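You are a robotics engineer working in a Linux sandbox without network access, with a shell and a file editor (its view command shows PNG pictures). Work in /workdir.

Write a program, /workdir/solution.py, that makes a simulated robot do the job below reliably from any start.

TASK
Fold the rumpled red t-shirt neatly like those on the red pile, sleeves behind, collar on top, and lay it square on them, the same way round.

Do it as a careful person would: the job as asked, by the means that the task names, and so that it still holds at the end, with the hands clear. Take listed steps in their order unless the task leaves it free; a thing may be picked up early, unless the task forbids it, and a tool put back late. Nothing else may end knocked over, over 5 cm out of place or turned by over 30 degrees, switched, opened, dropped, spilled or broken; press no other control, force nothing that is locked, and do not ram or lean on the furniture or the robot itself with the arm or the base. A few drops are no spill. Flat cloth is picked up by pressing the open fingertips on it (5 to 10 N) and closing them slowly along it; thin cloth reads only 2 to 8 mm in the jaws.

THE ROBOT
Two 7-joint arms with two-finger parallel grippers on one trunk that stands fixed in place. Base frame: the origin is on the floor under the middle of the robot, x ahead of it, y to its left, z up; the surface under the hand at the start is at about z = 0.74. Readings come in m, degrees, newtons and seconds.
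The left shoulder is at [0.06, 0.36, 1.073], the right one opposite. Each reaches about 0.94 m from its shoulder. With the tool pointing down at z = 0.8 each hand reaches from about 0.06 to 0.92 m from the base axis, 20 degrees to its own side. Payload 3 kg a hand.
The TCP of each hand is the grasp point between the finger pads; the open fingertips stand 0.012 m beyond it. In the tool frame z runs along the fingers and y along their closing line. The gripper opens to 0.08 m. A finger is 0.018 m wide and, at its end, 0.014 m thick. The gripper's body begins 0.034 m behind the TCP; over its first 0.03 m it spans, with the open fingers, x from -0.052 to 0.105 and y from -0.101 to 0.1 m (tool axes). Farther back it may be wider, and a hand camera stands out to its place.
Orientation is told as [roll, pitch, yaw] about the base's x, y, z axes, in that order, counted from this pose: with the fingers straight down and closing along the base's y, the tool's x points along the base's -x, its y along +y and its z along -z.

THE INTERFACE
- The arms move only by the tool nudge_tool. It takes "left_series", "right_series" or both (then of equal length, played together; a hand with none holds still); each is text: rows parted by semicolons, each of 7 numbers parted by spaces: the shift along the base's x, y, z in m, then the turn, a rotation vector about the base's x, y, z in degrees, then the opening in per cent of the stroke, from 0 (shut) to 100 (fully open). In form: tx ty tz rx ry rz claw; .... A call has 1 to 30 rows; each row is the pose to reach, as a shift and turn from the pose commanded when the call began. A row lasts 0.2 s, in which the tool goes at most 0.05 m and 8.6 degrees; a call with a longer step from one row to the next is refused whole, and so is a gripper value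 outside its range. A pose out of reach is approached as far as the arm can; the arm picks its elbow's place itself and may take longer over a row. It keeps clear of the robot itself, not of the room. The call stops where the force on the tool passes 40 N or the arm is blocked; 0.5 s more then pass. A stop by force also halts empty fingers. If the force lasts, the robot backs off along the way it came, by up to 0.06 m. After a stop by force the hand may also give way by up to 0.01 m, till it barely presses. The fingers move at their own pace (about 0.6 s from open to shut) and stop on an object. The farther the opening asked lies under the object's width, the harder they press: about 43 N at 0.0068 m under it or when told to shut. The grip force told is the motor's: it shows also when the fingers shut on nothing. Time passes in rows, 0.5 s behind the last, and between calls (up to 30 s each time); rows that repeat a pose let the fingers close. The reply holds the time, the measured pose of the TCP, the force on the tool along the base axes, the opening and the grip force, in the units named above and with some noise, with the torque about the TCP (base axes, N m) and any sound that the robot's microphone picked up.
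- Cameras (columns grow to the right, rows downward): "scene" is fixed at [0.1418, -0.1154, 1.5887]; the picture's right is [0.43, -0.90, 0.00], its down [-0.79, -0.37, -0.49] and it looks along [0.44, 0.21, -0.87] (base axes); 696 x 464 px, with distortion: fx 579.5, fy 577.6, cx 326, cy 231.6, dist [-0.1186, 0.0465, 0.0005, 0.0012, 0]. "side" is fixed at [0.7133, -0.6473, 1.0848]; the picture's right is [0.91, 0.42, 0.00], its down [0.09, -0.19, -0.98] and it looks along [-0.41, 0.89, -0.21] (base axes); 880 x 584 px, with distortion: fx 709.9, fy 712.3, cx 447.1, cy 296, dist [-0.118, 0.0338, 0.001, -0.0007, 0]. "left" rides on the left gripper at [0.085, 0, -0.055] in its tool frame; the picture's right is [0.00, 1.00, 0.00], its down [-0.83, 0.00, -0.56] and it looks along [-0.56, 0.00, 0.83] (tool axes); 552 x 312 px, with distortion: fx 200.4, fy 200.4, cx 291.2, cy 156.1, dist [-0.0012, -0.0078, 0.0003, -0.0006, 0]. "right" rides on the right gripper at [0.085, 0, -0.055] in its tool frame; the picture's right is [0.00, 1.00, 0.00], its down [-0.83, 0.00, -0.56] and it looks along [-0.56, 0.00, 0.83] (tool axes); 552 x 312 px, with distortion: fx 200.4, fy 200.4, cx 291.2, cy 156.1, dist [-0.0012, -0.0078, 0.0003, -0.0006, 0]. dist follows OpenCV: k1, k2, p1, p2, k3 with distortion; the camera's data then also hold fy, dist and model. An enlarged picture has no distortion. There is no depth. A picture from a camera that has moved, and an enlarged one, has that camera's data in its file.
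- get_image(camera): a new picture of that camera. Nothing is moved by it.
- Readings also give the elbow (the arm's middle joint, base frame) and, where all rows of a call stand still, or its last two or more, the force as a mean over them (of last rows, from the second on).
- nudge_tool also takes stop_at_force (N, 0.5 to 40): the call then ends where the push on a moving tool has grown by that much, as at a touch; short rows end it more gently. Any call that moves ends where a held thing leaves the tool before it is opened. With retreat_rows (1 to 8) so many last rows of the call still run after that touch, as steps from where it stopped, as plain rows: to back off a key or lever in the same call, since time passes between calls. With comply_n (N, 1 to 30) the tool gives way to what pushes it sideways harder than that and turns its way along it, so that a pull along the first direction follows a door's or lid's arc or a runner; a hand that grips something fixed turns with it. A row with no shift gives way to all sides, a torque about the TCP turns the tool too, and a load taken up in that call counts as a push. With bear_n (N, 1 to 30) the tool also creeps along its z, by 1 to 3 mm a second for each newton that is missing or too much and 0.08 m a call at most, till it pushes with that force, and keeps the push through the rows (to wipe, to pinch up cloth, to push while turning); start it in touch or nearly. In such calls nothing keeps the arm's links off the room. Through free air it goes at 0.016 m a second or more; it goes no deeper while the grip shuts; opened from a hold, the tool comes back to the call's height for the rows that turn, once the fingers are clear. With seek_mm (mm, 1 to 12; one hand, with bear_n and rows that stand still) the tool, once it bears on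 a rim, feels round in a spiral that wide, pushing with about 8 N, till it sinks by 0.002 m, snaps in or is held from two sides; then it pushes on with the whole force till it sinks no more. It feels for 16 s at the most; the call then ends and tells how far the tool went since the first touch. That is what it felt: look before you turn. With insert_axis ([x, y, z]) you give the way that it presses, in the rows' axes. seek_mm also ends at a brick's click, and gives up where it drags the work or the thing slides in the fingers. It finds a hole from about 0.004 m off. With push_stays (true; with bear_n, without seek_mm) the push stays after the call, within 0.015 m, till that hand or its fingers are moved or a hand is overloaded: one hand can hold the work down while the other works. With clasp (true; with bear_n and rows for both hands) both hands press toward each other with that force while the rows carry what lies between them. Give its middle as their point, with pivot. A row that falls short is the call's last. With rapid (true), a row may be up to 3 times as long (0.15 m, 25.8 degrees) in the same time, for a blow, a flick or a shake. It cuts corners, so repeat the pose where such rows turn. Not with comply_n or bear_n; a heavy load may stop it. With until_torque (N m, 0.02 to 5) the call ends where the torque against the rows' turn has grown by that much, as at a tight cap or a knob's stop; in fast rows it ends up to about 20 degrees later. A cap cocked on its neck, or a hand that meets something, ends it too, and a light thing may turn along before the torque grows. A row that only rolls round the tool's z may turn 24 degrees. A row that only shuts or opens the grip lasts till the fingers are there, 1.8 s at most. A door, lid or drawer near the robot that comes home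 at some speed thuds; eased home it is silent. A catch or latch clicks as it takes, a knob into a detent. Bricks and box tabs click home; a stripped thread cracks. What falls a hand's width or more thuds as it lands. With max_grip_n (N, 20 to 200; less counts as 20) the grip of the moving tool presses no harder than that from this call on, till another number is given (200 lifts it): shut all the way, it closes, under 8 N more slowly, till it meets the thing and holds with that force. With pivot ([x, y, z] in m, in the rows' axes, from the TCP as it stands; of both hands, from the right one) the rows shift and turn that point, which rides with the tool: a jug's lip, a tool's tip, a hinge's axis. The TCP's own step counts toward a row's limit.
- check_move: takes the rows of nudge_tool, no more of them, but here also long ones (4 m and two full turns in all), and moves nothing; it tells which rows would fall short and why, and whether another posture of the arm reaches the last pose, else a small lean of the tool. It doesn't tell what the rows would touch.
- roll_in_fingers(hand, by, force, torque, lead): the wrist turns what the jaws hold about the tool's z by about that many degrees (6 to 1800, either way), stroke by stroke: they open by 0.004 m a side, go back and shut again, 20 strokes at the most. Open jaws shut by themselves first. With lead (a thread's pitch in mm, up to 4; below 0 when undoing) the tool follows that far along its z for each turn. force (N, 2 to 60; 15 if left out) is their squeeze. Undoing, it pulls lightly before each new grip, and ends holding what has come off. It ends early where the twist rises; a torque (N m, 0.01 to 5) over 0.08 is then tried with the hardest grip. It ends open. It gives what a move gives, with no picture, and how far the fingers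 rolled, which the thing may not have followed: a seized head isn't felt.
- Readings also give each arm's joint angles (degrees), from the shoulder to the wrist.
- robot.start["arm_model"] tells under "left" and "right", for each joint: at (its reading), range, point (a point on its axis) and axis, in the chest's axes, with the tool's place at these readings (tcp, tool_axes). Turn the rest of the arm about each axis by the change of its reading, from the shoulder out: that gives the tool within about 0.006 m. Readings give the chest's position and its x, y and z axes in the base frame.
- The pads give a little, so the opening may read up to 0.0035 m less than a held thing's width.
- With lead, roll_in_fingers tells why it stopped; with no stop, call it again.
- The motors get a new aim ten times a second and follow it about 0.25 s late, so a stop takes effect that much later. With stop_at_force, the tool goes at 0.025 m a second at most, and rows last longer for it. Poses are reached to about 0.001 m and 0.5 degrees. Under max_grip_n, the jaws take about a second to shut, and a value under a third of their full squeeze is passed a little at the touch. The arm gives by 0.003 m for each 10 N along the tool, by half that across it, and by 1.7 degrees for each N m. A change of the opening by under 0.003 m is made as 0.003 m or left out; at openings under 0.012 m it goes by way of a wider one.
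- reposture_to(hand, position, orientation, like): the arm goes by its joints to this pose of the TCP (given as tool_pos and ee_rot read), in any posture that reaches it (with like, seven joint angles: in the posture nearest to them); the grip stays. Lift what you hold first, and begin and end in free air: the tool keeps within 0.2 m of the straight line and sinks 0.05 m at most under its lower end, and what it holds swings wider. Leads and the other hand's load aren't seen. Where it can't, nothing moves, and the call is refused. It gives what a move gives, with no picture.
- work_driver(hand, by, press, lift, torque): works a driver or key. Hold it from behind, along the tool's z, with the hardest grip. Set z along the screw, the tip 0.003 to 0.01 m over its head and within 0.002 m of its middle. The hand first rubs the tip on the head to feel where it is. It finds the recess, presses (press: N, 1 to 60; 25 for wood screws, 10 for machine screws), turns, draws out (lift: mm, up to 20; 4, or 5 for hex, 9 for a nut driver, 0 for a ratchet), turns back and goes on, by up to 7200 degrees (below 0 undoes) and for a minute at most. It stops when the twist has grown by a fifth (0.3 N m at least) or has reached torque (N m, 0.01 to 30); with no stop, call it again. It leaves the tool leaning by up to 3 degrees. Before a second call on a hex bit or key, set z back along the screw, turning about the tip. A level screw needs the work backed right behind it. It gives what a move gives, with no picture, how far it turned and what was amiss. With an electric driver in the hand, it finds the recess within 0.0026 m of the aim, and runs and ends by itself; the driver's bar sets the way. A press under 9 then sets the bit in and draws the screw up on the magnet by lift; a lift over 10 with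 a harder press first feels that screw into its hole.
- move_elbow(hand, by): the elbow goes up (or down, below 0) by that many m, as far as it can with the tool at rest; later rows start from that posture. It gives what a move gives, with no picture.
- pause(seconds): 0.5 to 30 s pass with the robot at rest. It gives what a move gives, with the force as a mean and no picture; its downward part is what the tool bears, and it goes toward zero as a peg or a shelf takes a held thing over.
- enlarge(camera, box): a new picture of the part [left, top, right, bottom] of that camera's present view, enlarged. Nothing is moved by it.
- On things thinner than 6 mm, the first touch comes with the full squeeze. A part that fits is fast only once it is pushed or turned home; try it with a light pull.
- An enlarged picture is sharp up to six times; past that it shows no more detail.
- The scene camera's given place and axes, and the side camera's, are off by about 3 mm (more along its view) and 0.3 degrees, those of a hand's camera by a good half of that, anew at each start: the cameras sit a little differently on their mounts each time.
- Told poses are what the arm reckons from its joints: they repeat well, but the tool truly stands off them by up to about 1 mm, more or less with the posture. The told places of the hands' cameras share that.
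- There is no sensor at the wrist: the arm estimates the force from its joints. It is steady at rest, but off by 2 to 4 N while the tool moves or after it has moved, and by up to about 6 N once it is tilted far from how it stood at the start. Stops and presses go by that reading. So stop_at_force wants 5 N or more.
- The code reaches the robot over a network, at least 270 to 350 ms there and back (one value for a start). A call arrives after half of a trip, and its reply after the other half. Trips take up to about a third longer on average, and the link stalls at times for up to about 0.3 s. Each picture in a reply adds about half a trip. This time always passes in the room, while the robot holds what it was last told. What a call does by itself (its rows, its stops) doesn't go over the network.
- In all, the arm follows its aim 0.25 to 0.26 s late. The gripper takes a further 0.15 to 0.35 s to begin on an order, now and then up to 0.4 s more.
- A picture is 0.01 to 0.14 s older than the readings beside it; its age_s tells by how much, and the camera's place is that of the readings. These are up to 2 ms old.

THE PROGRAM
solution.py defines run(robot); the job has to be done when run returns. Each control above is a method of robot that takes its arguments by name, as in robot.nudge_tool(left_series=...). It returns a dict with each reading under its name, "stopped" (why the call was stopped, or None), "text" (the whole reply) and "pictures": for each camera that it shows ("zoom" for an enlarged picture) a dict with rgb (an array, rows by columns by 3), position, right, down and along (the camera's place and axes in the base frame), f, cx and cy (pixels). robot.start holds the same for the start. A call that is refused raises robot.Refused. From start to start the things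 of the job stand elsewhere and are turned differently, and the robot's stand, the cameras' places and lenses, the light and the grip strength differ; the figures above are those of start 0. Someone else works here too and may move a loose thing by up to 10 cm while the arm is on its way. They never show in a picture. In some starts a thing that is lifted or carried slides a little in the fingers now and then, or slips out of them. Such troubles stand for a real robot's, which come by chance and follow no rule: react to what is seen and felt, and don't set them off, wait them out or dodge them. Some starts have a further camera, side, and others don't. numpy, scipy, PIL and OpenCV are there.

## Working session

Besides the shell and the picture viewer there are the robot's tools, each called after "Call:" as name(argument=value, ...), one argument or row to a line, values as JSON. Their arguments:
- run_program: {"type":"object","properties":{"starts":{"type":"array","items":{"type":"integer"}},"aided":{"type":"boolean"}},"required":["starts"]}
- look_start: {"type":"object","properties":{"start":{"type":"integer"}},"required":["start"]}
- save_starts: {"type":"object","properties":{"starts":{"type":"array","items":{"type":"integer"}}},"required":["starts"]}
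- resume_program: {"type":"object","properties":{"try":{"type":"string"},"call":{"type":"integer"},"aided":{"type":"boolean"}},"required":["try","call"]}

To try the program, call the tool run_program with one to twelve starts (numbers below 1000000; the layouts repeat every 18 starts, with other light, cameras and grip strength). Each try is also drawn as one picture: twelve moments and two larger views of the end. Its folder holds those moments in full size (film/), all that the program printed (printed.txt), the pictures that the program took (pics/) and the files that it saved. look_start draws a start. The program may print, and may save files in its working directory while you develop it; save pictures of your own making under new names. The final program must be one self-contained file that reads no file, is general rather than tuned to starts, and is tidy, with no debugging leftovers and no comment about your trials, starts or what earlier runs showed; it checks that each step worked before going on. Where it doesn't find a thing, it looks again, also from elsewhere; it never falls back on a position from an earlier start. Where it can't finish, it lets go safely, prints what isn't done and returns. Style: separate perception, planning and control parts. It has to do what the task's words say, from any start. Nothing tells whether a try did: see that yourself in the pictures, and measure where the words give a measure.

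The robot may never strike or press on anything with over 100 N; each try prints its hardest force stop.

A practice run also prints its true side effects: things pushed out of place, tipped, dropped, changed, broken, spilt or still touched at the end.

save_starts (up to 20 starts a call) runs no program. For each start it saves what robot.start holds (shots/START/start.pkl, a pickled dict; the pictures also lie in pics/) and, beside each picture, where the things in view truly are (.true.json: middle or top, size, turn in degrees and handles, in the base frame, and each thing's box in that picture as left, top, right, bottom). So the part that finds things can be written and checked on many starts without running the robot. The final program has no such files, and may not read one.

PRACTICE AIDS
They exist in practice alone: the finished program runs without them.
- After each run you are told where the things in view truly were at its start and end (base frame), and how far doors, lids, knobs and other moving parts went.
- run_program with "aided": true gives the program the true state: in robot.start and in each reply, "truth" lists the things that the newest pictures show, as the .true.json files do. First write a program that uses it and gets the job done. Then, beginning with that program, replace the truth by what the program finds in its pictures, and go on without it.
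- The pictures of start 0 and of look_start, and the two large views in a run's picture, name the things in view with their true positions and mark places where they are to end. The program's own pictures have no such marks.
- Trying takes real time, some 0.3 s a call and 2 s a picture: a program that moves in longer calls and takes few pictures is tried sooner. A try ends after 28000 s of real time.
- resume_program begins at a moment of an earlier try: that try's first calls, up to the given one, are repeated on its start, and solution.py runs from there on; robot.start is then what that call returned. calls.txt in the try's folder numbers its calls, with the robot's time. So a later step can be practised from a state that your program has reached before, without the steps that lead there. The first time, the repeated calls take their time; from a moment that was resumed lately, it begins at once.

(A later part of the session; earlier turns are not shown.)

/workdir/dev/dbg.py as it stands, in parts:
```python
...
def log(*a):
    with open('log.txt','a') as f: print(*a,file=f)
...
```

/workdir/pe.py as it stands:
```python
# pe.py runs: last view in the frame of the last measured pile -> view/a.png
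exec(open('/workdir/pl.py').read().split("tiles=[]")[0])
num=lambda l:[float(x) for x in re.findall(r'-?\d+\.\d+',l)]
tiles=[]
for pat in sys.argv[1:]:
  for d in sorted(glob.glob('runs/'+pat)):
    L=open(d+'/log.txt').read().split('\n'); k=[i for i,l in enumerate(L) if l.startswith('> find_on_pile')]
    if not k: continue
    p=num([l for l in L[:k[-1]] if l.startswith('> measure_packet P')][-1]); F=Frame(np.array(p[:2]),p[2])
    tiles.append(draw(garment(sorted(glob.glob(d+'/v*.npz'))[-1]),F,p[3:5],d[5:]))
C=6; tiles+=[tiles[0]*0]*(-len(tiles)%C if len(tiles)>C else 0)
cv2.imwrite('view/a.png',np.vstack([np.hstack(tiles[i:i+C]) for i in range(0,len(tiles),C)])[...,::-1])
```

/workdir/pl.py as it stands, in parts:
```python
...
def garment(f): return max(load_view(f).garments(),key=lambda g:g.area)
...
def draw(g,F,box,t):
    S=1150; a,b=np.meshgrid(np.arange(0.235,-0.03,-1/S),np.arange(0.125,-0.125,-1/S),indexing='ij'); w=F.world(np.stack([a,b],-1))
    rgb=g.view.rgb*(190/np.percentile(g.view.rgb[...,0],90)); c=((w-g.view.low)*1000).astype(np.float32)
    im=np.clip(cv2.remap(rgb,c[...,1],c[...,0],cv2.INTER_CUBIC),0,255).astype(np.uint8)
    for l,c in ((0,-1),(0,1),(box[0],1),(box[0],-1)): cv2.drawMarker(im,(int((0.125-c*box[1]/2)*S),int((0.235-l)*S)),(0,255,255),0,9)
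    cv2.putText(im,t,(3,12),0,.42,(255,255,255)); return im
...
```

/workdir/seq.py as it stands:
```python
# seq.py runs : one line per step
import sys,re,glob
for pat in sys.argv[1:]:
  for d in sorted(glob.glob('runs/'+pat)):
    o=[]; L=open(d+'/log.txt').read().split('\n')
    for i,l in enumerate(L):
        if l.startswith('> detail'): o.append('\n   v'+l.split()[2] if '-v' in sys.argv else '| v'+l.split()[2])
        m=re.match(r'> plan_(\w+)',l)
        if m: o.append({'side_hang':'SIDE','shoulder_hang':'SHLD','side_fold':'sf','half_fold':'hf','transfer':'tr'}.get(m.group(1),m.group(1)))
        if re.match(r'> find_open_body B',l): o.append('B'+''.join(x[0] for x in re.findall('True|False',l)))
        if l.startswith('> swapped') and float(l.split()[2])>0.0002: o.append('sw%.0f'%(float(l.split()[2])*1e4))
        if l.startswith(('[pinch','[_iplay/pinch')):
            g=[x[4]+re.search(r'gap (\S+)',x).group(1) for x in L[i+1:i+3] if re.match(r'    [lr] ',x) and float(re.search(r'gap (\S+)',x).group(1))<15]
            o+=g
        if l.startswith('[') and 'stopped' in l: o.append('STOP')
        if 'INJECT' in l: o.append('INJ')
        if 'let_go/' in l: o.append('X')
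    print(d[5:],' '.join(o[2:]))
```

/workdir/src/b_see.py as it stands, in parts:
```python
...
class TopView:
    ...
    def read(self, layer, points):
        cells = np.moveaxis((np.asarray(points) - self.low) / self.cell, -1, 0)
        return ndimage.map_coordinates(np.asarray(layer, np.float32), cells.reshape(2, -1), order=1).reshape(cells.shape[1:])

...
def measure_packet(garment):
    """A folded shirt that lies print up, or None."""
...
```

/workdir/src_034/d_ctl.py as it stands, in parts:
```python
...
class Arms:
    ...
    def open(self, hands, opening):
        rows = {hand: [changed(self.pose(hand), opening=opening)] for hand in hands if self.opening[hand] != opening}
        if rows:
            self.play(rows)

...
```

Call:
run_program(
  starts=[342,343,344,345,346,348,349,351,352,355,357,358],
)

```text
start 342: the program ran to its end; ended at 222 s after 119 calls; force stops 0; side effects: none; picture: runs/036_start342/film.png
truly, at the start (base frame, m): red t-shirt middle [0.508, -0.003, 0.756], its own corners (two of the hem, then the upper outer ends) [[0.432, -0.048, 0.742], [0.603, -0.127, 0.752], [0.59, -0.022, 0.749], [0.538, 0.106, 0.741]], the middle of its top edge [0.59, -0.052, 0.747], 36% lying open; folded red t-shirt middle [0.607, 0.269, 0.77], turned -88.0 degrees; folded red t-shirt middle [0.613, 0.274, 0.75], turned -90.0 degrees; red clamp bar middle [0.522, -0.497, 0.758], turned 0.0 degrees; bar rest middle [0.522, -0.525, 0.746], turned -90.0 degrees; cork strip middle [0.522, -0.553, 0.755], turned 0.0 degrees
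truly, at the end (base frame, m): red t-shirt middle [0.606, 0.274, 0.793], its own corners (two of the hem, then the upper outer ends) [[0.688, 0.316, 0.79], [0.691, 0.237, 0.789], [0.607, 0.238, 0.797], [0.592, 0.288, 0.785]], the middle of its top edge [0.7, 0.29, 0.788], 28% lying open; folded red t-shirt middle [0.606, 0.269, 0.77], turned -88.0 degrees
The shirt lies folded on the pile.

start 343: the program ran to its end; ended at 288 s after 136 calls; force stops 0; side effects: none; picture: runs/036_start343/film.png
truly, at the start (base frame, m): red t-shirt middle [0.604, 0.048, 0.756], its own corners (two of the hem, then the upper outer ends) [[0.549, -0.022, 0.742], [0.738, -0.032, 0.752], [0.688, 0.061, 0.749], [0.591, 0.16, 0.741]], the middle of its top edge [0.698, 0.033, 0.747], 36% lying open; folded red t-shirt middle [0.585, 0.383, 0.77], turned -72.0 degrees; folded red t-shirt middle [0.588, 0.393, 0.75], turned -74.0 degrees; red clamp bar middle [0.522, -0.447, 0.758], turned 0.0 degrees; bar rest middle [0.522, -0.475, 0.746], turned -90.0 degrees; cork strip middle [0.522, -0.503, 0.755], turned 0.0 degrees
truly, at the end (base frame, m): red t-shirt middle [0.577, 0.38, 0.792], its own corners (two of the hem, then the upper outer ends) [[0.66, 0.425, 0.799], [0.667, 0.378, 0.788], [0.565, 0.417, 0.794], [0.594, 0.366, 0.785]], the middle of its top edge [0.66, 0.415, 0.798], 28% lying open; folded red t-shirt middle [0.585, 0.383, 0.77], turned -72.0 degrees; red clamp bar middle [0.522, -0.447, 0.758], turned 0.0 degrees; folded red t-shirt middle [0.588, 0.393, 0.75], turned -74.0 degrees
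The shirt lies folded on the pile.

start 344: the program ran to its end; ended at 279 s after 136 calls; force stops 0; side effects: none; picture: runs/036_start344/film.png
truly, at the start (base frame, m): red t-shirt middle [0.566, -0.026, 0.756], its own corners (two of the hem, then the upper outer ends) [[0.521, -0.102, 0.742], [0.709, -0.089, 0.752], [0.648, -0.003, 0.749], [0.54, 0.083, 0.741]], the middle of its top edge [0.662, -0.03, 0.747], 36% lying open; folded red t-shirt middle [0.608, 0.283, 0.77], turned -114.0 degrees; folded red t-shirt middle [0.611, 0.285, 0.75], turned -116.0 degrees; red clamp bar middle [0.522, -0.497, 0.758], turned 0.0 degrees; bar rest middle [0.522, -0.525, 0.746], turned -90.0 degrees; cork strip middle [0.522, -0.553, 0.755], turned 0.0 degrees
truly, at the end (base frame, m): red t-shirt middle [0.598, 0.29, 0.793], its own corners (two of the hem, then the upper outer ends) [[0.671, 0.294, 0.798], [0.655, 0.223, 0.789], [0.607, 0.292, 0.79], [0.594, 0.298, 0.785]], the middle of its top edge [0.696, 0.262, 0.782], 29% lying open; folded red t-shirt middle [0.608, 0.283, 0.77], turned -114.0 degrees
The shirt lies folded on the pile.

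start 345: the program ran to its end; ended at 260 s after 136 calls; force stops 0; side effects: none; picture: runs/036_start345/film.png
truly, at the start (base frame, m): red t-shirt middle [0.498, -0.024, 0.756], its own corners (two of the hem, then the upper outer ends) [[0.416, -0.06, 0.742], [0.577, -0.159, 0.752], [0.577, -0.053, 0.749], [0.54, 0.08, 0.741]], the middle of its top edge [0.573, -0.083, 0.747], 36% lying open; folded red t-shirt middle [0.416, 0.387, 0.77], turned -91.0 degrees; folded red t-shirt middle [0.422, 0.392, 0.75], turned -93.0 degrees; red clamp bar middle [0.472, -0.447, 0.758], turned 0.0 degrees; bar rest middle [0.472, -0.475, 0.746], turned -90.0 degrees; cork strip middle [0.472, -0.503, 0.755], turned 0.0 degrees
truly, at the end (base frame, m): red t-shirt middle [0.411, 0.381, 0.793], its own corners (two of the hem, then the upper outer ends) [[0.493, 0.443, 0.79], [0.478, 0.351, 0.789], [0.425, 0.387, 0.796], [0.423, 0.376, 0.785]], the middle of its top edge [0.511, 0.386, 0.782], 29% lying open; folded red t-shirt middle [0.416, 0.387, 0.77], turned -91.0 degrees; folded red t-shirt middle [0.422, 0.392, 0.75], turned -93.0 degrees; red clamp bar middle [0.472, -0.447, 0.758], turned 0.0 degrees; bar rest middle [0.472, -0.475, 0.746], turned -90.0 degrees; cork strip middle [0.472, -0.503, 0.755], turned 0.0 degrees
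The shirt lies folded on the pile.

start 346: the program ran to its end; ended at 263 s after 136 calls; force stops 0; side effects: none; picture: runs/036_start346/film.png
truly, at the start (base frame, m): red t-shirt middle [0.505, 0.09, 0.756], its own corners (two of the hem, then the upper outer ends) [[0.42, 0.062, 0.742], [0.571, -0.052, 0.752], [0.581, 0.053, 0.749], [0.557, 0.189, 0.741]], the middle of its top edge [0.574, 0.024, 0.747], 36% lying open; folded red t-shirt middle [0.507, 0.34, 0.77], turned -127.0 degrees; folded red t-shirt middle [0.507, 0.344, 0.75], turned -130.0 degrees; red clamp bar middle [0.472, -0.397, 0.758], turned 0.0 degrees; bar rest middle [0.472, -0.425, 0.746], turned -90.0 degrees; cork strip middle [0.472, -0.453, 0.755], turned 0.0 degrees
truly, at the end (base frame, m): red t-shirt middle [0.502, 0.331, 0.791], its own corners (two of the hem, then the upper outer ends) [[0.58, 0.296, 0.794], [0.547, 0.254, 0.791], [0.521, 0.361, 0.797], [0.516, 0.298, 0.786]], the middle of its top edge [0.573, 0.267, 0.79], 29% lying open; folded red t-shirt middle [0.506, 0.342, 0.77], turned -127.0 degrees; red clamp bar middle [0.472, -0.397, 0.758], turned 0.0 degrees; folded red t-shirt middle [0.507, 0.344, 0.75], turned -130.0 degrees; cork strip middle [0.472, -0.453, 0.755], turned 0.0 degrees; bar rest middle [0.472, -0.425, 0.746], turned -90.0 degrees
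The shirt lies folded on the pile.

start 348: the program ran to its end; ended at 273 s after 136 calls; force stops 0; side effects: none; picture: runs/036_start348/film.png
truly, at the start (base frame, m): red t-shirt middle [0.509, -0.001, 0.756], its own corners (two of the hem, then the upper outer ends) [[0.451, -0.068, 0.742], [0.639, -0.089, 0.752], [0.593, 0.006, 0.749], [0.503, 0.111, 0.741]], the middle of its top edge [0.602, -0.022, 0.747], 37% lying open; folded red t-shirt middle [0.554, 0.352, 0.77], turned -59.0 degrees; folded red t-shirt middle [0.554, 0.358, 0.75], turned -61.0 degrees; red clamp bar middle [0.472, -0.447, 0.758], turned 0.0 degrees; bar rest middle [0.472, -0.475, 0.746], turned -90.0 degrees; cork strip middle [0.472, -0.503, 0.755], turned 0.0 degrees
truly, at the end (base frame, m): red t-shirt middle [0.541, 0.348, 0.792], its own corners (two of the hem, then the upper outer ends) [[0.596, 0.427, 0.788], [0.63, 0.367, 0.789], [0.541, 0.371, 0.795], [0.571, 0.315, 0.79]], the middle of its top edge [0.621, 0.402, 0.787], 28% lying open; folded red t-shirt middle [0.549, 0.353, 0.77], turned -58.0 degrees; red clamp bar middle [0.472, -0.447, 0.758], turned 0.0 degrees; folded red t-shirt middle [0.554, 0.358, 0.75], turned -61.0 degrees; bar rest middle [0.472, -0.475, 0.746], turned -90.0 degrees; cork strip middle [0.472, -0.503, 0.755], turned 0.0 degrees
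The shirt lies folded on the pile.

start 349: the program ran to its end; ended at 281 s after 135 calls; force stops 0; side effects: none; picture: runs/036_start349/film.png
truly, at the start (base frame, m): red t-shirt middle [0.682, 0.0, 0.756], its own corners (two of the hem, then the upper outer ends) [[0.611, -0.052, 0.742], [0.79, -0.113, 0.752], [0.766, -0.01, 0.749], [0.7, 0.111, 0.741]], the middle of its top edge [0.769, -0.04, 0.747], 36% lying open; red clamp bar middle [0.672, -0.447, 0.758], turned 0.0 degrees; bar rest middle [0.672, -0.475, 0.746], turned -90.0 degrees; cork strip middle [0.672, -0.503, 0.755], turned 0.0 degrees; folded red t-shirt middle [0.777, 0.395, 0.77], turned -74.0 degrees; folded red t-shirt middle [0.781, 0.405, 0.75], turned -76.0 degrees
truly, at the end (base frame, m): red t-shirt middle [0.778, 0.4, 0.793], its own corners (two of the hem, then the upper outer ends) [[0.834, 0.439, 0.796], [0.86, 0.383, 0.789], [0.795, 0.429, 0.799], [0.791, 0.402, 0.793]], the middle of its top edge [0.869, 0.426, 0.783], 28% lying open
The shirt lies folded on the pile.

start 351: the program ran to its end; ended at 337 s after 167 calls; force stops 0; side effects: none; picture: runs/036_start351/film.png
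truly, at the start (base frame, m): red t-shirt middle [0.552, 0.112, 0.756], its own corners (two of the hem, then the upper outer ends) [[0.492, 0.046, 0.742], [0.679, 0.02, 0.752], [0.637, 0.117, 0.749], [0.549, 0.224, 0.741]], the middle of its top edge [0.645, 0.088, 0.747], 36% lying open; folded red t-shirt middle [0.653, 0.429, 0.77], turned -60.0 degrees; folded red t-shirt middle [0.654, 0.436, 0.75], turned -63.0 degrees
truly, at the end (base frame, m): red t-shirt middle [0.651, 0.427, 0.792], its own corners (two of the hem, then the upper outer ends) [[0.727, 0.489, 0.788], [0.741, 0.451, 0.79], [0.652, 0.462, 0.795], [0.655, 0.43, 0.786]], the middle of its top edge [0.73, 0.468, 0.791], 28% lying open; red clamp bar middle [0.572, -0.347, 0.758], turned 0.0 degrees; cork strip middle [0.572, -0.403, 0.755], turned 0.0 degrees; bar rest middle [0.572, -0.375, 0.746], turned -90.0 degrees
The shirt lies folded on the pile.

start 352: the program ran to its end; ended at 231 s after 119 calls; force stops 0; side effects: none; picture: runs/036_start352/film.png
truly, at the start (base frame, m): red t-shirt middle [0.568, -0.011, 0.756], its own corners (two of the hem, then the upper outer ends) [[0.495, -0.062, 0.742], [0.673, -0.126, 0.752], [0.651, -0.023, 0.749], [0.588, 0.099, 0.741]], the middle of its top edge [0.653, -0.053, 0.747], 37% lying open; folded red t-shirt middle [0.497, 0.392, 0.77], turned -96.0 degrees; folded red t-shirt middle [0.502, 0.396, 0.75], turned -98.0 degrees; red clamp bar middle [0.572, -0.447, 0.758], turned 0.0 degrees; bar rest middle [0.572, -0.475, 0.746], turned -90.0 degrees; cork strip middle [0.572, -0.503, 0.755], turned 0.0 degrees
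truly, at the end (base frame, m): red t-shirt middle [0.486, 0.393, 0.793], its own corners (two of the hem, then the upper outer ends) [[0.567, 0.401, 0.792], [0.566, 0.353, 0.79], [0.507, 0.416, 0.802], [0.471, 0.407, 0.786]], the middle of its top edge [0.581, 0.396, 0.789], 28% lying open; folded red t-shirt middle [0.495, 0.393, 0.77], turned -95.0 degrees; folded red t-shirt middle [0.5, 0.398, 0.75], turned -97.0 degrees; red clamp bar middle [0.572, -0.447, 0.758], turned 0.0 degrees
The shirt lies folded on the pile.

start 355: the program ran to its end; ended at 268 s after 132 calls; force stops 0; side effects: none; picture: runs/036_start355/film.png
truly, at the start (base frame, m): red t-shirt middle [0.604, -0.023, 0.756], its own corners (two of the hem, then the upper outer ends) [[0.527, -0.066, 0.742], [0.696, -0.149, 0.752], [0.686, -0.045, 0.749], [0.636, 0.084, 0.741]], the middle of its top edge [0.685, -0.074, 0.747], 36% lying open; folded red t-shirt middle [0.567, 0.385, 0.77], turned -63.0 degrees; folded red t-shirt middle [0.569, 0.393, 0.75], turned -65.0 degrees; red clamp bar middle [0.522, -0.447, 0.758], turned 0.0 degrees; bar rest middle [0.522, -0.475, 0.746], turned -90.0 degrees; cork strip middle [0.522, -0.503, 0.755], turned 0.0 degrees
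truly, at the end (base frame, m): red t-shirt middle [0.563, 0.382, 0.793], its own corners (two of the hem, then the upper outer ends) [[0.624, 0.444, 0.788], [0.65, 0.392, 0.797], [0.579, 0.343, 0.789], [0.533, 0.406, 0.788]], the middle of its top edge [0.651, 0.423, 0.788], 30% lying open; folded red t-shirt middle [0.558, 0.387, 0.77], turned -61.0 degrees; red clamp bar middle [0.522, -0.447, 0.758], turned 0.0 degrees; folded red t-shirt middle [0.569, 0.393, 0.75], turned -65.0 degrees
The shirt lies folded on the pile.

start 357: the program ran to its end; ended at 274 s after 136 calls; force stops 0; side effects: none; picture: runs/036_start357/film.png
truly, at the start (base frame, m): red t-shirt middle [0.509, -0.037, 0.756], its own corners (two of the hem, then the upper outer ends) [[0.456, -0.108, 0.742], [0.644, -0.114, 0.752], [0.592, -0.023, 0.749], [0.494, 0.074, 0.741]], the middle of its top edge [0.603, -0.05, 0.747], 36% lying open; folded red t-shirt middle [0.41, 0.304, 0.77], turned -99.0 degrees; folded red t-shirt middle [0.415, 0.308, 0.75], turned -102.0 degrees; red clamp bar middle [0.472, -0.497, 0.758], turned 0.0 degrees
truly, at the end (base frame, m): red t-shirt middle [0.394, 0.304, 0.793], its own corners (two of the hem, then the upper outer ends) [[0.47, 0.311, 0.795], [0.466, 0.255, 0.792], [0.422, 0.328, 0.793], [0.403, 0.269, 0.789]], the middle of its top edge [0.488, 0.295, 0.785], 28% lying open; folded red t-shirt middle [0.41, 0.304, 0.77], turned -99.0 degrees; folded red t-shirt middle [0.415, 0.308, 0.75], turned -102.0 degrees; red clamp bar middle [0.472, -0.497, 0.758], turned 0.0 degrees
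The shirt lies folded on the pile.

start 358: the program ran to its end; ended at 235 s after 121 calls; force stops 0; side effects: none; picture: runs/036_start358/film.png
truly, at the start (base frame, m): red t-shirt middle [0.576, 0.01, 0.756], its own corners (two of the hem, then the upper outer ends) [[0.51, -0.049, 0.742], [0.693, -0.093, 0.752], [0.66, 0.007, 0.749], [0.584, 0.122, 0.741]], the middle of its top edge [0.666, -0.022, 0.747], 36% lying open; red clamp bar middle [0.522, -0.497, 0.758], turned 0.0 degrees; bar rest middle [0.522, -0.525, 0.746], turned -90.0 degrees; cork strip middle [0.522, -0.553, 0.755], turned 0.0 degrees; folded red t-shirt middle [0.462, 0.214, 0.77], turned -79.0 degrees; folded red t-shirt middle [0.466, 0.223, 0.75], turned -82.0 degrees
truly, at the end (base frame, m): red t-shirt middle [0.459, 0.212, 0.795], its own corners (two of the hem, then the upper outer ends) [[0.532, 0.259, 0.797], [0.54, 0.189, 0.791], [0.471, 0.152, 0.793], [0.444, 0.211, 0.793]], the middle of its top edge [0.555, 0.233, 0.787], 28% lying open; folded red t-shirt middle [0.461, 0.214, 0.77], turned -79.0 degrees; folded red t-shirt middle [0.466, 0.223, 0.75], turned -82.0 degrees
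The shirt lies folded on the pile.
```

```bash
cd /workdir; python3 seq.py '036_*'; python3 pe.py '036_*'; python3 pl.py '036_*' | cut -c1-200; cat pt.py | head -40
```

```text
036_start342 SIDE l2.5 r2.5 | v3 SHLD l2.2 r2.5 | v4 BTF sf l2.2 r2.5 | v5 sf l2.0 r3.0 | v6 hf l2.5 r2.7 | v7 | v8 tr l6.5 | v9
036_start343 SIDE l2.4 r3.6 | v3 SHLD l2.4 r2.4 | v4 BFF SHLD l2.1 r2.7 | v5 BTT sf l2.4 r2.4 | v6 sf l2.7 r2.4 | v7 hf l2.4 r2.4 | v8 | v9 tr l6.0 | v10
036_start344 SIDE l2.6 r2.6 | v3 SHLD l2.4 r2.4 | v4 BTF SHLD l2.6 r2.6 | v5 BTT sf l3.2 r2.4 | v6 sf l1.9 r2.4 | v7 hf l2.9 r7.0 | v8 | v9 tr l7.0 | v10
036_start345 SIDE l1.9 r2.7 | v3 SHLD l2.1 r2.5 | v4 BTF SHLD l2.3 r2.5 | v5 BTT sf l2.5 r3.0 | v6 sf l1.9 r1.7 | v7 hf l2.7 r6.1 | v8 | v9 tr l5.3 | v10
036_start346 SIDE l1.8 r2.8 | v3 SHLD l2.2 r2.2 | v4 BTF SHLD l2.2 r2.4 | v5 BTT sf l2.4 r2.8 | v6 sf l2.0 r2.4 | v7 hf l2.0 r6.4 | v8 | v9 tr l6.0 | v10
036_start348 SIDE l2.6 r2.1 | v3 SHLD l2.3 r2.3 | v4 BTF SHLD l2.3 r2.5 | v5 BTT sf l2.2 r2.1 | v6 sf l2.2 r2.5 | v7 hf l3.1 r5.2 | v8 | v9 tr l5.5 | v10 tug
036_start349 SIDE l2.3 r2.3 | v3 SHLD l2.3 r2.1 | v4 BTF sf l2.1 r2.3 | v5 sf l2.3 r2.3 | v6 hf l2.1 r6.1 | v7 | v8 tr l4.9 | v9 tug l3.6 | v10
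036_start351 SIDE l2.0 r2.6 | v3 SHLD l2.3 r2.3 | v4 BTF SHLD l2.6 r2.3 | v5 BFF SHLD l2.0 r2.3 | v6 BTF sf l2.0 r2.3 | v7 sf l2.3 r2.6 | v8 hf l2.0 r2.6 | v9 | v10 tr l4.6 | v11 tug l3.8 | v12
036_start352 SIDE l1.8 r2.7 | v3 SHLD l2.4 r2.4 | v4 BTT sf l3.0 r2.7 | v5 sf l2.4 r2.7 | v6 hf l2.4 r1.8 | v7 | v8 tr l4.8 | v9
036_start355 SIDE l2.3 r3.8 | v3 SHLD l4.2 r2.3 | v4 BTT sf l2.3 r2.5 | v5 sf l2.3 r2.5 | v6 hf l2.3 r3.8 | v7 | v8 tr l5.5 | v9 tug sw3 l3.6 | v10
036_start357 SIDE l2.3 r2.3 | v3 SHLD l2.3 r3.1 | v4 BTF SHLD l3.1 r2.7 | v5 BTT sf l2.0 r2.3 | v6 sf l2.0 r2.7 | v7 hf l2.3 r3.1 | v8 | v9 tr l5.1 | v10
036_start358 SIDE l2.7 r2.4 | v3 SHLD l2.4 r3.2 | v4 BTT sf l2.2 r2.4 | v5 sf l2.4 r2.4 | v6 hf l2.7 r5.7 | v7 | v8 tr l5.7 | v9
036_start342 hd   1 turn  47 pk 178x178 ring0  56   5 ring1  59   8 | L   6  15 R  -3  -1 fold  -1 top  10
036_start343 hd  18 turn  69 pk 190x175 ring0  58   7 ring1  52   7 | L  -1   9 R   6   2 fold   5 top   0
036_start344 hd -24 turn  26 pk 200x186 ring0  65   6 ring1  56   8 | L   5  14 R  10   3 fold  12 top  10
036_start345 hd  -0 turn  41 pk 198x182 ring0  65  -1 ring1  67  -5 | L   2   3 R  15  12 fold   2 top  12
036_start346 hd -37 turn  11 pk 180x181 ring0  57  -5 ring1  63 -14 | L   0   1 R  13  16 fold  -2 top  16
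036_start348 hd  31 turn  73 pk 199x183 ring0  63  10 ring1  48  14 | L   2  14 R  -3  -4 fold   9 top   4
036_start349 hd  16 turn  52 pk 171x182 ring0  61   7 ring1  67  10 | L  10  12 R   1   0 fold  -1 top  10
036_start351 hd  30 turn  76 pk 192x172 ring0  59  10 ring1  50   6 | L  -2  -1 R   1  12 fold   0 top   0
036_start352 hd  -6 turn  39 pk 192x184 ring0  51   5 ring1  52   4 | L   2  11 R   8   6 fold   7 top   2
036_start355 hd  27 turn  72 pk 179x190 ring0  59  -4 ring1  55  -2 | L   7  16 R   9   2 fold   5 top   8
036_start357 hd -10 turn  35 pk 198x179 ring0  62   4 ring1  53   6 | L   4   2 R   5   4 fold  10 top  -1
036_start358 hd  10 turn  54 pk 192x179 ring0  60   7 ring1  59   7 | L   9   0 R   2   5 fold  -2 top  16
# pt.py runs: packet, then every view on the pile, in the pile's frame -> view/a.png
exec(open('/workdir/pl.py').read().split("tiles=[]")[0])
rows=[]
for pat in sys.argv[1:]:
  for d in sorted(glob.glob('runs/'+pat)):
    L=open(d+'/log.txt').read().split('\n'); k=[i for i,l in enumerate(L) if l.startswith('> plan_transfer')]
    n=[int(l.split()[2]) for l in L[:k[0]] if l.startswith('> detail')][-1]; fs=sorted(glob.glob(d+'/v*.npz'))
    pk,pile=garment(fs[n-2]),garment(fs[n-1]); A,B=measure_packet(pk),measure_packet(pile)
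    rows+=[draw(pk,A.frame,(B.length,B.width),d[5:])]+[draw(garment(f),B.frame,(B.length,B.width),f[-7:-4]) for f in fs[n:]]
rows+=[draw(pile,B.frame,(B.length,B.width),'pile')]
C=6; rows+=[rows[0]*0]*(-len(rows)%C if len(rows)>C else 0)
cv2.imwrite('view/a.png',np.vstack([np.hstack(rows[i:i+C]) for i in range(0,len(rows),C)])[...,::-1])
```

```bash
cd /workdir && cat pe.py; cat pl.py; python3 pl.py -p '036_*' >/dev/null; python3 -c "
from PIL import Image; print(Image.open('view/a.png').size)"
```

```text
# pe.py runs: last view in the frame of the last measured pile -> view/a.png
exec(open('/workdir/pl.py').read().split("tiles=[]")[0])
num=lambda l:[float(x) for x in re.findall(r'-?\d+\.\d+',l)]
tiles=[]
for pat in sys.argv[1:]:
  for d in sorted(glob.glob('runs/'+pat)):
    L=open(d+'/log.txt').read().split('\n'); k=[i for i,l in enumerate(L) if l.startswith('> find_on_pile')]
    if not k: continue
    p=num([l for l in L[:k[-1]] if l.startswith('> measure_packet P')][-1]); F=Frame(np.array(p[:2]),p[2])
    tiles.append(draw(garment(sorted(glob.glob(d+'/v*.npz'))[-1]),F,p[3:5],d[5:]))
C=6; tiles+=[tiles[0]*0]*(-len(tiles)%C if len(tiles)>C else 0)
cv2.imwrite('view/a.png',np.vstack([np.hstack(tiles[i:i+C]) for i in range(0,len(tiles),C)])[...,::-1])
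# pl.py runs: placement on the pile, drawn in the pile's frame -> view/a.png
import sys,glob,re,json
for f in ('a_head','b_see'): exec(open(f'/workdir/src/{f}.py').read())
def load_view(f):
    z=np.load(f); v=TopView.__new__(TopView); v.low=z['low']; v.cell=0.001; v.rgb=z['rgb'].astype(np.float32); v.red=z['red']; v.table=z['table']; return v
def garment(f): return max(load_view(f).garments(),key=lambda g:g.area)
def ring(g):
    p=g.print_points(); c=np.median(p,axis=0)
    for _ in range(3):
        q=p[np.linalg.norm(p-c,axis=1)<0.06]; c=(q.max(0)+q.min(0))/2
    return c
def draw(g,F,box,t):
    S=1150; a,b=np.meshgrid(np.arange(0.235,-0.03,-1/S),np.arange(0.125,-0.125,-1/S),indexing='ij'); w=F.world(np.stack([a,b],-1))
    rgb=g.view.rgb*(190/np.percentile(g.view.rgb[...,0],90)); c=((w-g.view.low)*1000).astype(np.float32)
    im=np.clip(cv2.remap(rgb,c[...,1],c[...,0],cv2.INTER_CUBIC),0,255).astype(np.uint8)
    for l,c in ((0,-1),(0,1),(box[0],1),(box[0],-1)): cv2.drawMarker(im,(int((0.125-c*box[1]/2)*S),int((0.235-l)*S)),(0,255,255),0,9)
    cv2.putText(im,t,(3,12),0,.42,(255,255,255)); return im
tiles=[]; both='-p' in sys.argv
for pat in sys.argv[1:]:
  for d in sorted(glob.glob('runs/'+pat)):
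    L=open(d+'/log.txt').read().split('\n'); k=[i for i,l in enumerate(L) if l.startswith('> plan_transfer')]
    if not k: continue
    n=[int(l.split()[2]) for l in L[:k[0]] if l.startswith('> detail')][-1]; fs=sorted(glob.glob(d+'/v*.npz'))
    if len(fs)<=n: continue
    pk,pile,end=garment(fs[n-2]),garment(fs[n-1]),garment(fs[-1]); A,B=measure_packet(pk),measure_packet(pile)
    loc=B.frame.local(end.outline); r0,r1=A.frame.local(ring(pk)),B.frame.local(ring(end))
    side=lambda a,s:(s*loc[np.abs(loc[:,0]-a)<0.012,1]).max()-B.width/2
    print('%s hd%4.0f turn%4.0f pk %.0fx%.0f ring0 %3.0f %3.0f ring1 %3.0f %3.0f | L %3.0f %3.0f R %3.0f %3.0f fold %3.0f top %3.0f'%(d[5:],B.frame.angle,B.frame.angle-A.frame.angle,A.length*1e3,A.width*1e3,*(r0*1e3),*(r1*1e3),*(1e3*np.array([side(0.03,1),side(0.15,1),side(0.03,-1),side(0.15,-1),-loc[:,0].min(),loc[:,0].max()-B.length]))),*[l[2:] for l in L if l.startswith(('> P ','> shirt'))][-2:])
    if both: tiles.append(draw(pk,A.frame,(B.length,B.width),d[5:]))
    tiles.append(draw(end,B.frame,(B.length,B.width),d[5:]))
C=6; tiles+=[tiles[0]*0]*(-len(tiles)%C if len(tiles)>C else 0)
cv2.imwrite('view/a.png',np.vstack([np.hstack(tiles[i:i+C]) for i in range(0,len(tiles),C)])[...,::-1])
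(1728, 1220)
```

View /workdir/view/a.png

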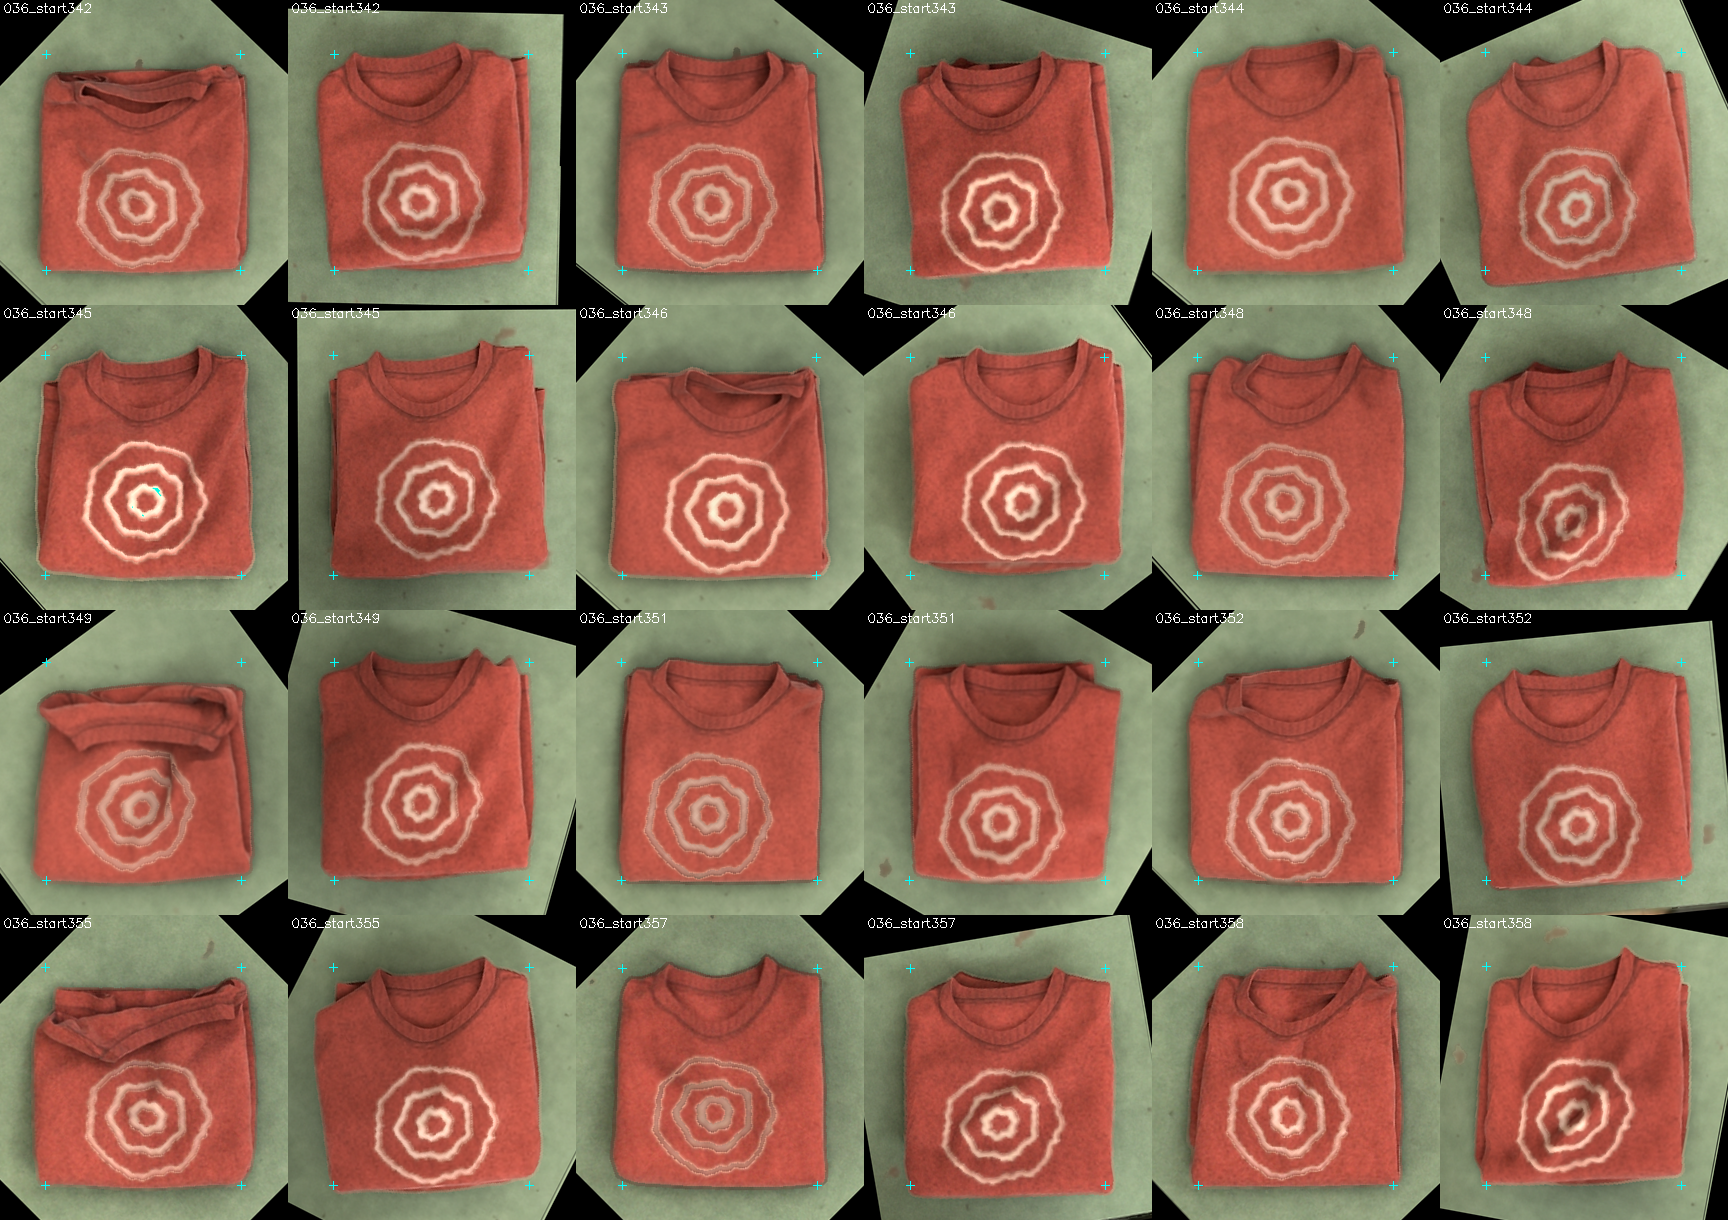

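```bash
cd /workdir && cat > pk.py <<'E'
# pk.py runs: the packet as it was transferred -> view/a.png
exec(open('/workdir/pl.py').read().split("tiles=[]")[0])
tiles=[]
for pat in sys.argv[1:]:
  for d in sorted(glob.glob('runs/'+pat)):
    L=open(d+'/log.txt').read().split('\n'); k=[i for i,l in enumerate(L) if l.startswith('> plan_transfer')]
    if not k: continue
    n=[int(l.split()[2]) for l in L[:k[0]] if l.startswith('> detail')][-1]; fs=sorted(glob.glob(d+'/v*.npz'))
    pk=garment(fs[n-2]); A=measure_packet(pk)
    tiles.append(cv2.resize(draw(pk,A.frame,(0.189,0.169),d[5:]),None,fx=.65,fy=.65,interpolation=cv2.INTER_AREA))
C=9; tiles+=[tiles[0]*0]*(-len(tiles)%C if len(tiles)>C else 0)
cv2.imwrite('view/a.png',np.vstack([np.hstack(tiles[i:i+C]) for i in range(0,len(tiles),C)])[...,::-1])
E
python3 pk.py '033_*' '034_*' '035_*'; python3 seq.py '033_*' '034_*' '035_*' | sed 's/ .* hf/ hf/' | cut -c1-110; diff <(grep -A16 "def plan_half_fold" src_034/c_plan.py) <(grep -A16 "def plan_half_fold" src/c_plan.py)
```

```text
033_start218 hf l1.8 r1.8 | v9 | v10 tr l5.1 | v11
033_start219 hf l1.8 r3.2 | v13 | v14 tr l4.6 | v15
033_start222 hf l2.8 r1.8 | v11 | v12 tr l3.7 | v13
033_start223 hf l1.7 r4.8 | v8 | v9 tr l3.7 | v10
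033_start224 hf l5.8 r4.0 | v10 | v11 tr l4.1 | v12
033_start225 hf l4.4 r2.0 | v9 | v10 tr l3.5 | v11
033_start226 hf l1.9 r2.7 | v9 | v10 tr l6.4 | v11
033_start228 hf l2.9 r5.8 | v8 | v9 tr l4.3 | v10
033_start229 hf l3.0 r2.7 | v8 | v9 tr l4.9 | v10
033_start231 hf l2.1 r3.5 | v8 | v9 tr l6.1 STOP STOP X X STOP X X X X STOP X X X X X X
033_start232 hf l2.2 r3.5 X X X X X X | v12 | v13 tr l2.2 | v14
033_start241 | v3 SIDE l2.7 r3.5 | v4 SHLD l2.7 r3.2 | v5 BTF SHLD l3.0 r2.9 | v6 BFF SHLD l2.9 r2.5 | v7
034_start306 hf l2.5 r2.0 | v8 | v9 tr l2.0 | v10
034_start308 hf l2.5 r1.6 | v7 | v8 tr l5.0 | v9 tug l5.4 | v10
034_start309 hf l2.4 r1.6 | v7 | v8 tr l5.1 | v9
034_start310 hf l2.2 r0.0 r2.0 | v7 | v8 tr l5.0 | v9
034_start313 hf l2.3 r5.1 | v7 | v8 tr l4.8 | v9 | v10 tug l3.0 | v11
034_start314 hf l0.0 r3.5 l2.0 | v8 | v9 tr l5.9 | v10
034_start315 hf l2.3 r1.9 | v8 | v9 tr l4.2 | v10 tug l1.9 | v11 tug
034_start316 hf l0.0 r1.9 l2.2 | v7 | v8 tr l1.9 | v9
034_start318 hf l3.1 r1.7 | v9 | v10 tr l5.6 | v11
034_start321 hf l1.7 r0.0 r3.0 STOP X X | v8 | v9 tr l5.0 | v10
034_start322 hf l2.4 r2.0 | v8 | v9 tr l4.8 | v10 tug
034_start323 hf l2.6 r2.6 | v8 | v9 tr l3.7 | v10 tug l5.9 | v11
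035_start324 hf l3.6 r6.7 INJ | v8 SIDE | v9 SIDE | v10 SIDE | v11 SIDE | v12 SIDE | v13 SIDE | v14 SIDE | v15
035_start325 hf l2.0 r3.2 | v8 | v9 tr l2.9 | v10
035_start326 hf l2.5 r2.8 | v8 | v9 tr l1.7 | v10 tug l0.0 l0.0 l0.0 | v11 tug l0.0 l0.0 l0.0 | v12 tug l0.0 l
035_start327 SIDE l2.3 r2.3 | v3 SHLD l2.3 r2.6 | v4 BTT sf l2.0 r2.6 | v5 sf l3.8 r3.2 INJ | v6 SIDE l2.0 r3.
035_start328 hf l3.2 r3.4 | v12 | v13 tr l4.6 | v14 tug
035_start329 hf l1.8 r3.8 | v11 | v12 tr l4.7 | v13
035_start330 hf l2.6 r3.9 | v9 | v10 tr l4.1 | v11
035_start332 hf l3.0 r2.6 | v8 | v9 tr l5.3 | v10
035_start333 hf l2.7 r1.7 | v18 | v19 tr l2.7 | v20 | v21 tug
035_start334 hf l3.0 r4.1 | v8 | v9 tr l4.1 | v10
035_start335 hf l2.2 r2.0 | v13 | v14 tr l4.0 | v15
035_start336 hf l3.1 r2.2 | v16 | v17 tr l4.5 | v18
12c12
<         pinches[hand] = pinch_pose(hand, on_table(frame.world((along - BITE, across)), site), frame.angle + 180 + turn,
---
>         pinches[hand] = pinch_pose(hand, on_table(frame.world((along - DEEP_BITE, across)), site), frame.angle + 180 + turn,
15c15
<         paths[hand] = [drawn] + arc(hand, drawn, frame.world((draw - LENGTH - along + TIP, across + CREEP)), 0.116)
---
>         paths[hand] = [drawn] + arc(hand, drawn, frame.world((draw - LENGTH - along + GATHERED, across + CREEP)), 0.116)
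```

View /workdir/view/a.png

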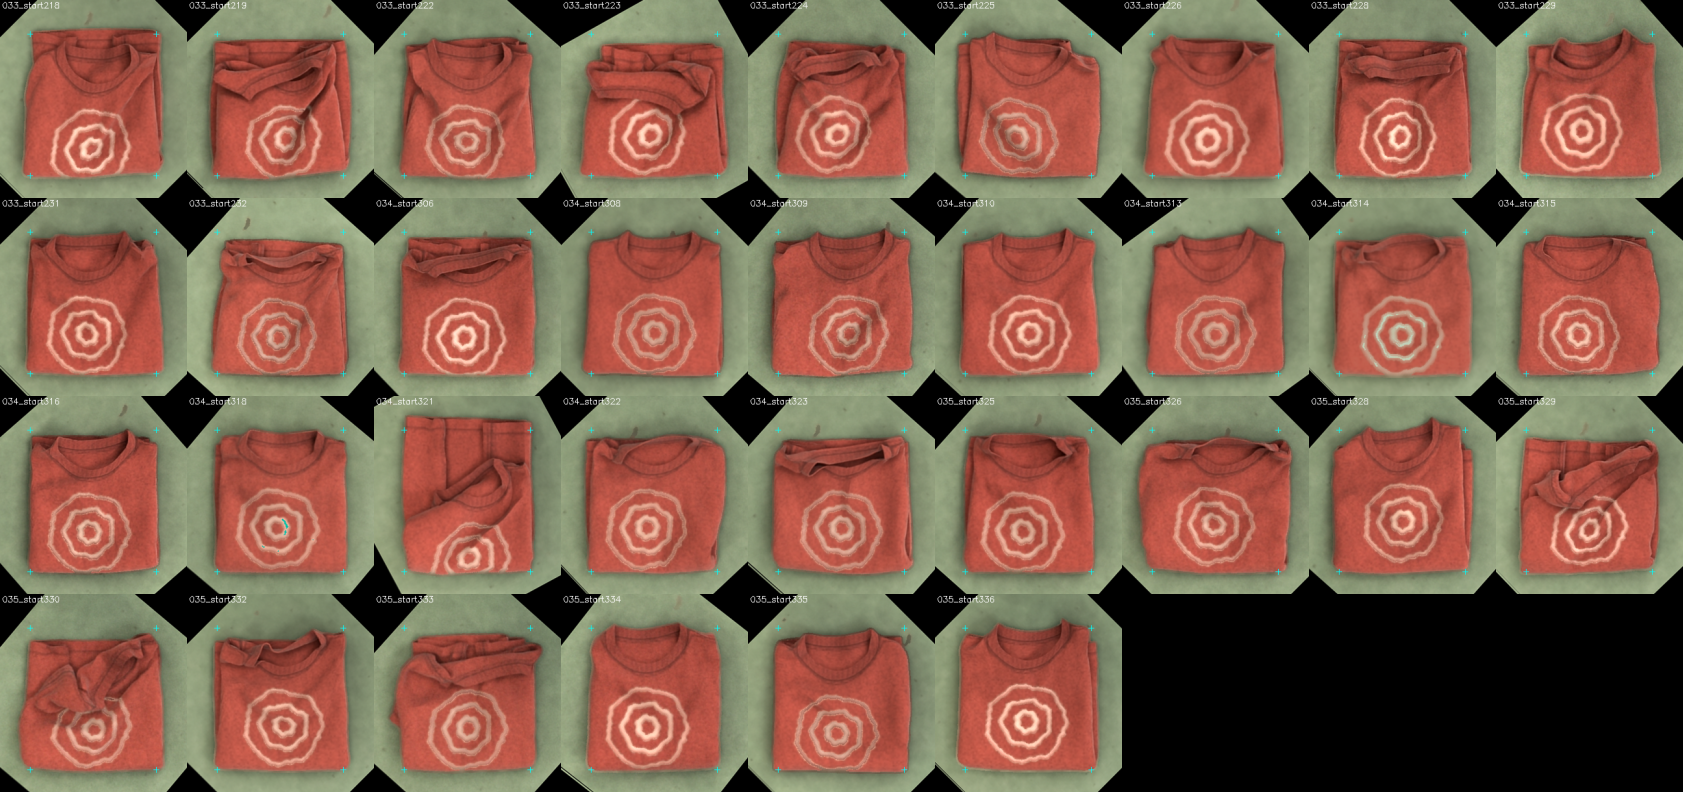

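```bash
cd /workdir && sed -e 's/pk=garment(fs\[n-2\]); A=measure_packet(pk)/pk=garment(fs[-1]); A=measure_packet(garment(fs[n-1]))/' pk.py > pf.py && python3 pf.py '033_*' '034_*' '035_*'
```

```text
(no output)
```

View /workdir/view/a.png

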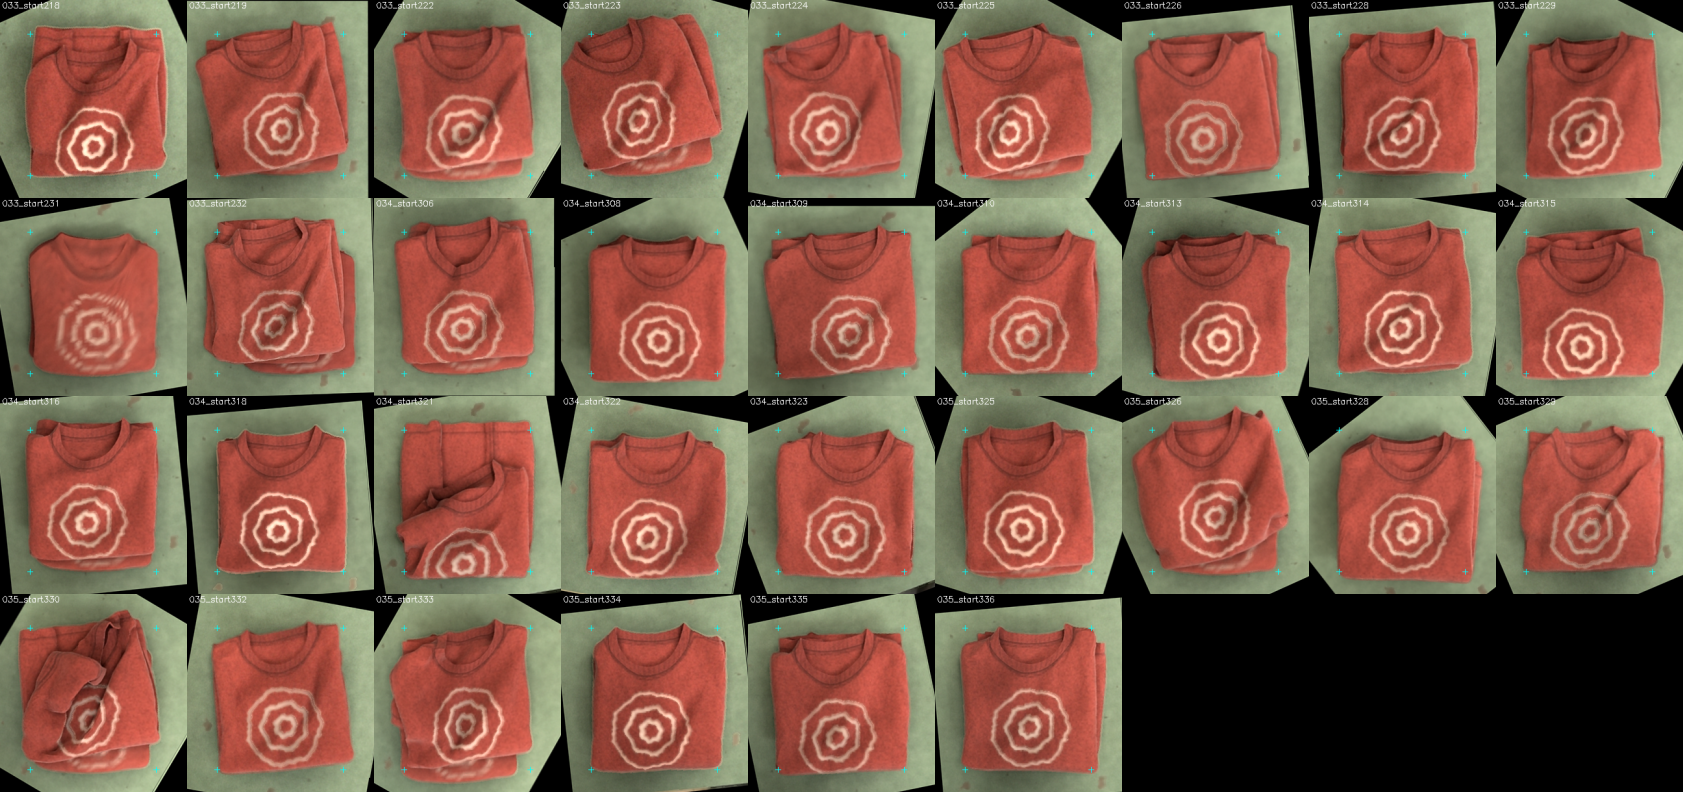

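```bash
cd /workdir && ls runs/036_start358 runs/036_start358/film; ls runs/036_start358/pics | tail -8; ls runs/036_start348/film
```

```text
runs/036_start358:
calls.txt
film
film.png
log.txt
pics
printed.txt
solution.py
v01.npz
v02.npz
v03.npz
v04.npz
v05.npz
v06.npz
v07.npz
v08.npz
v09.npz

runs/036_start358/film:
00_0s.png
01_16s.png
02_28s.png
03_54s.png
04_70s.png
05_97s.png
06_116s.png
07_136s.png
08_154s.png
09_189s.png
10_206s.png
11_235s.png
139_scene.json
139_scene.png
140_left.json
140_left.png
141_right.json
141_right.png
142_zoom.json
142_zoom.png
00_0s.png
01_14s.png
02_32s.png
03_58s.png
04_84s.png
05_105s.png
06_128s.png
07_149s.png
08_170s.png
09_199s.png
10_232s.png
11_273s.png
```

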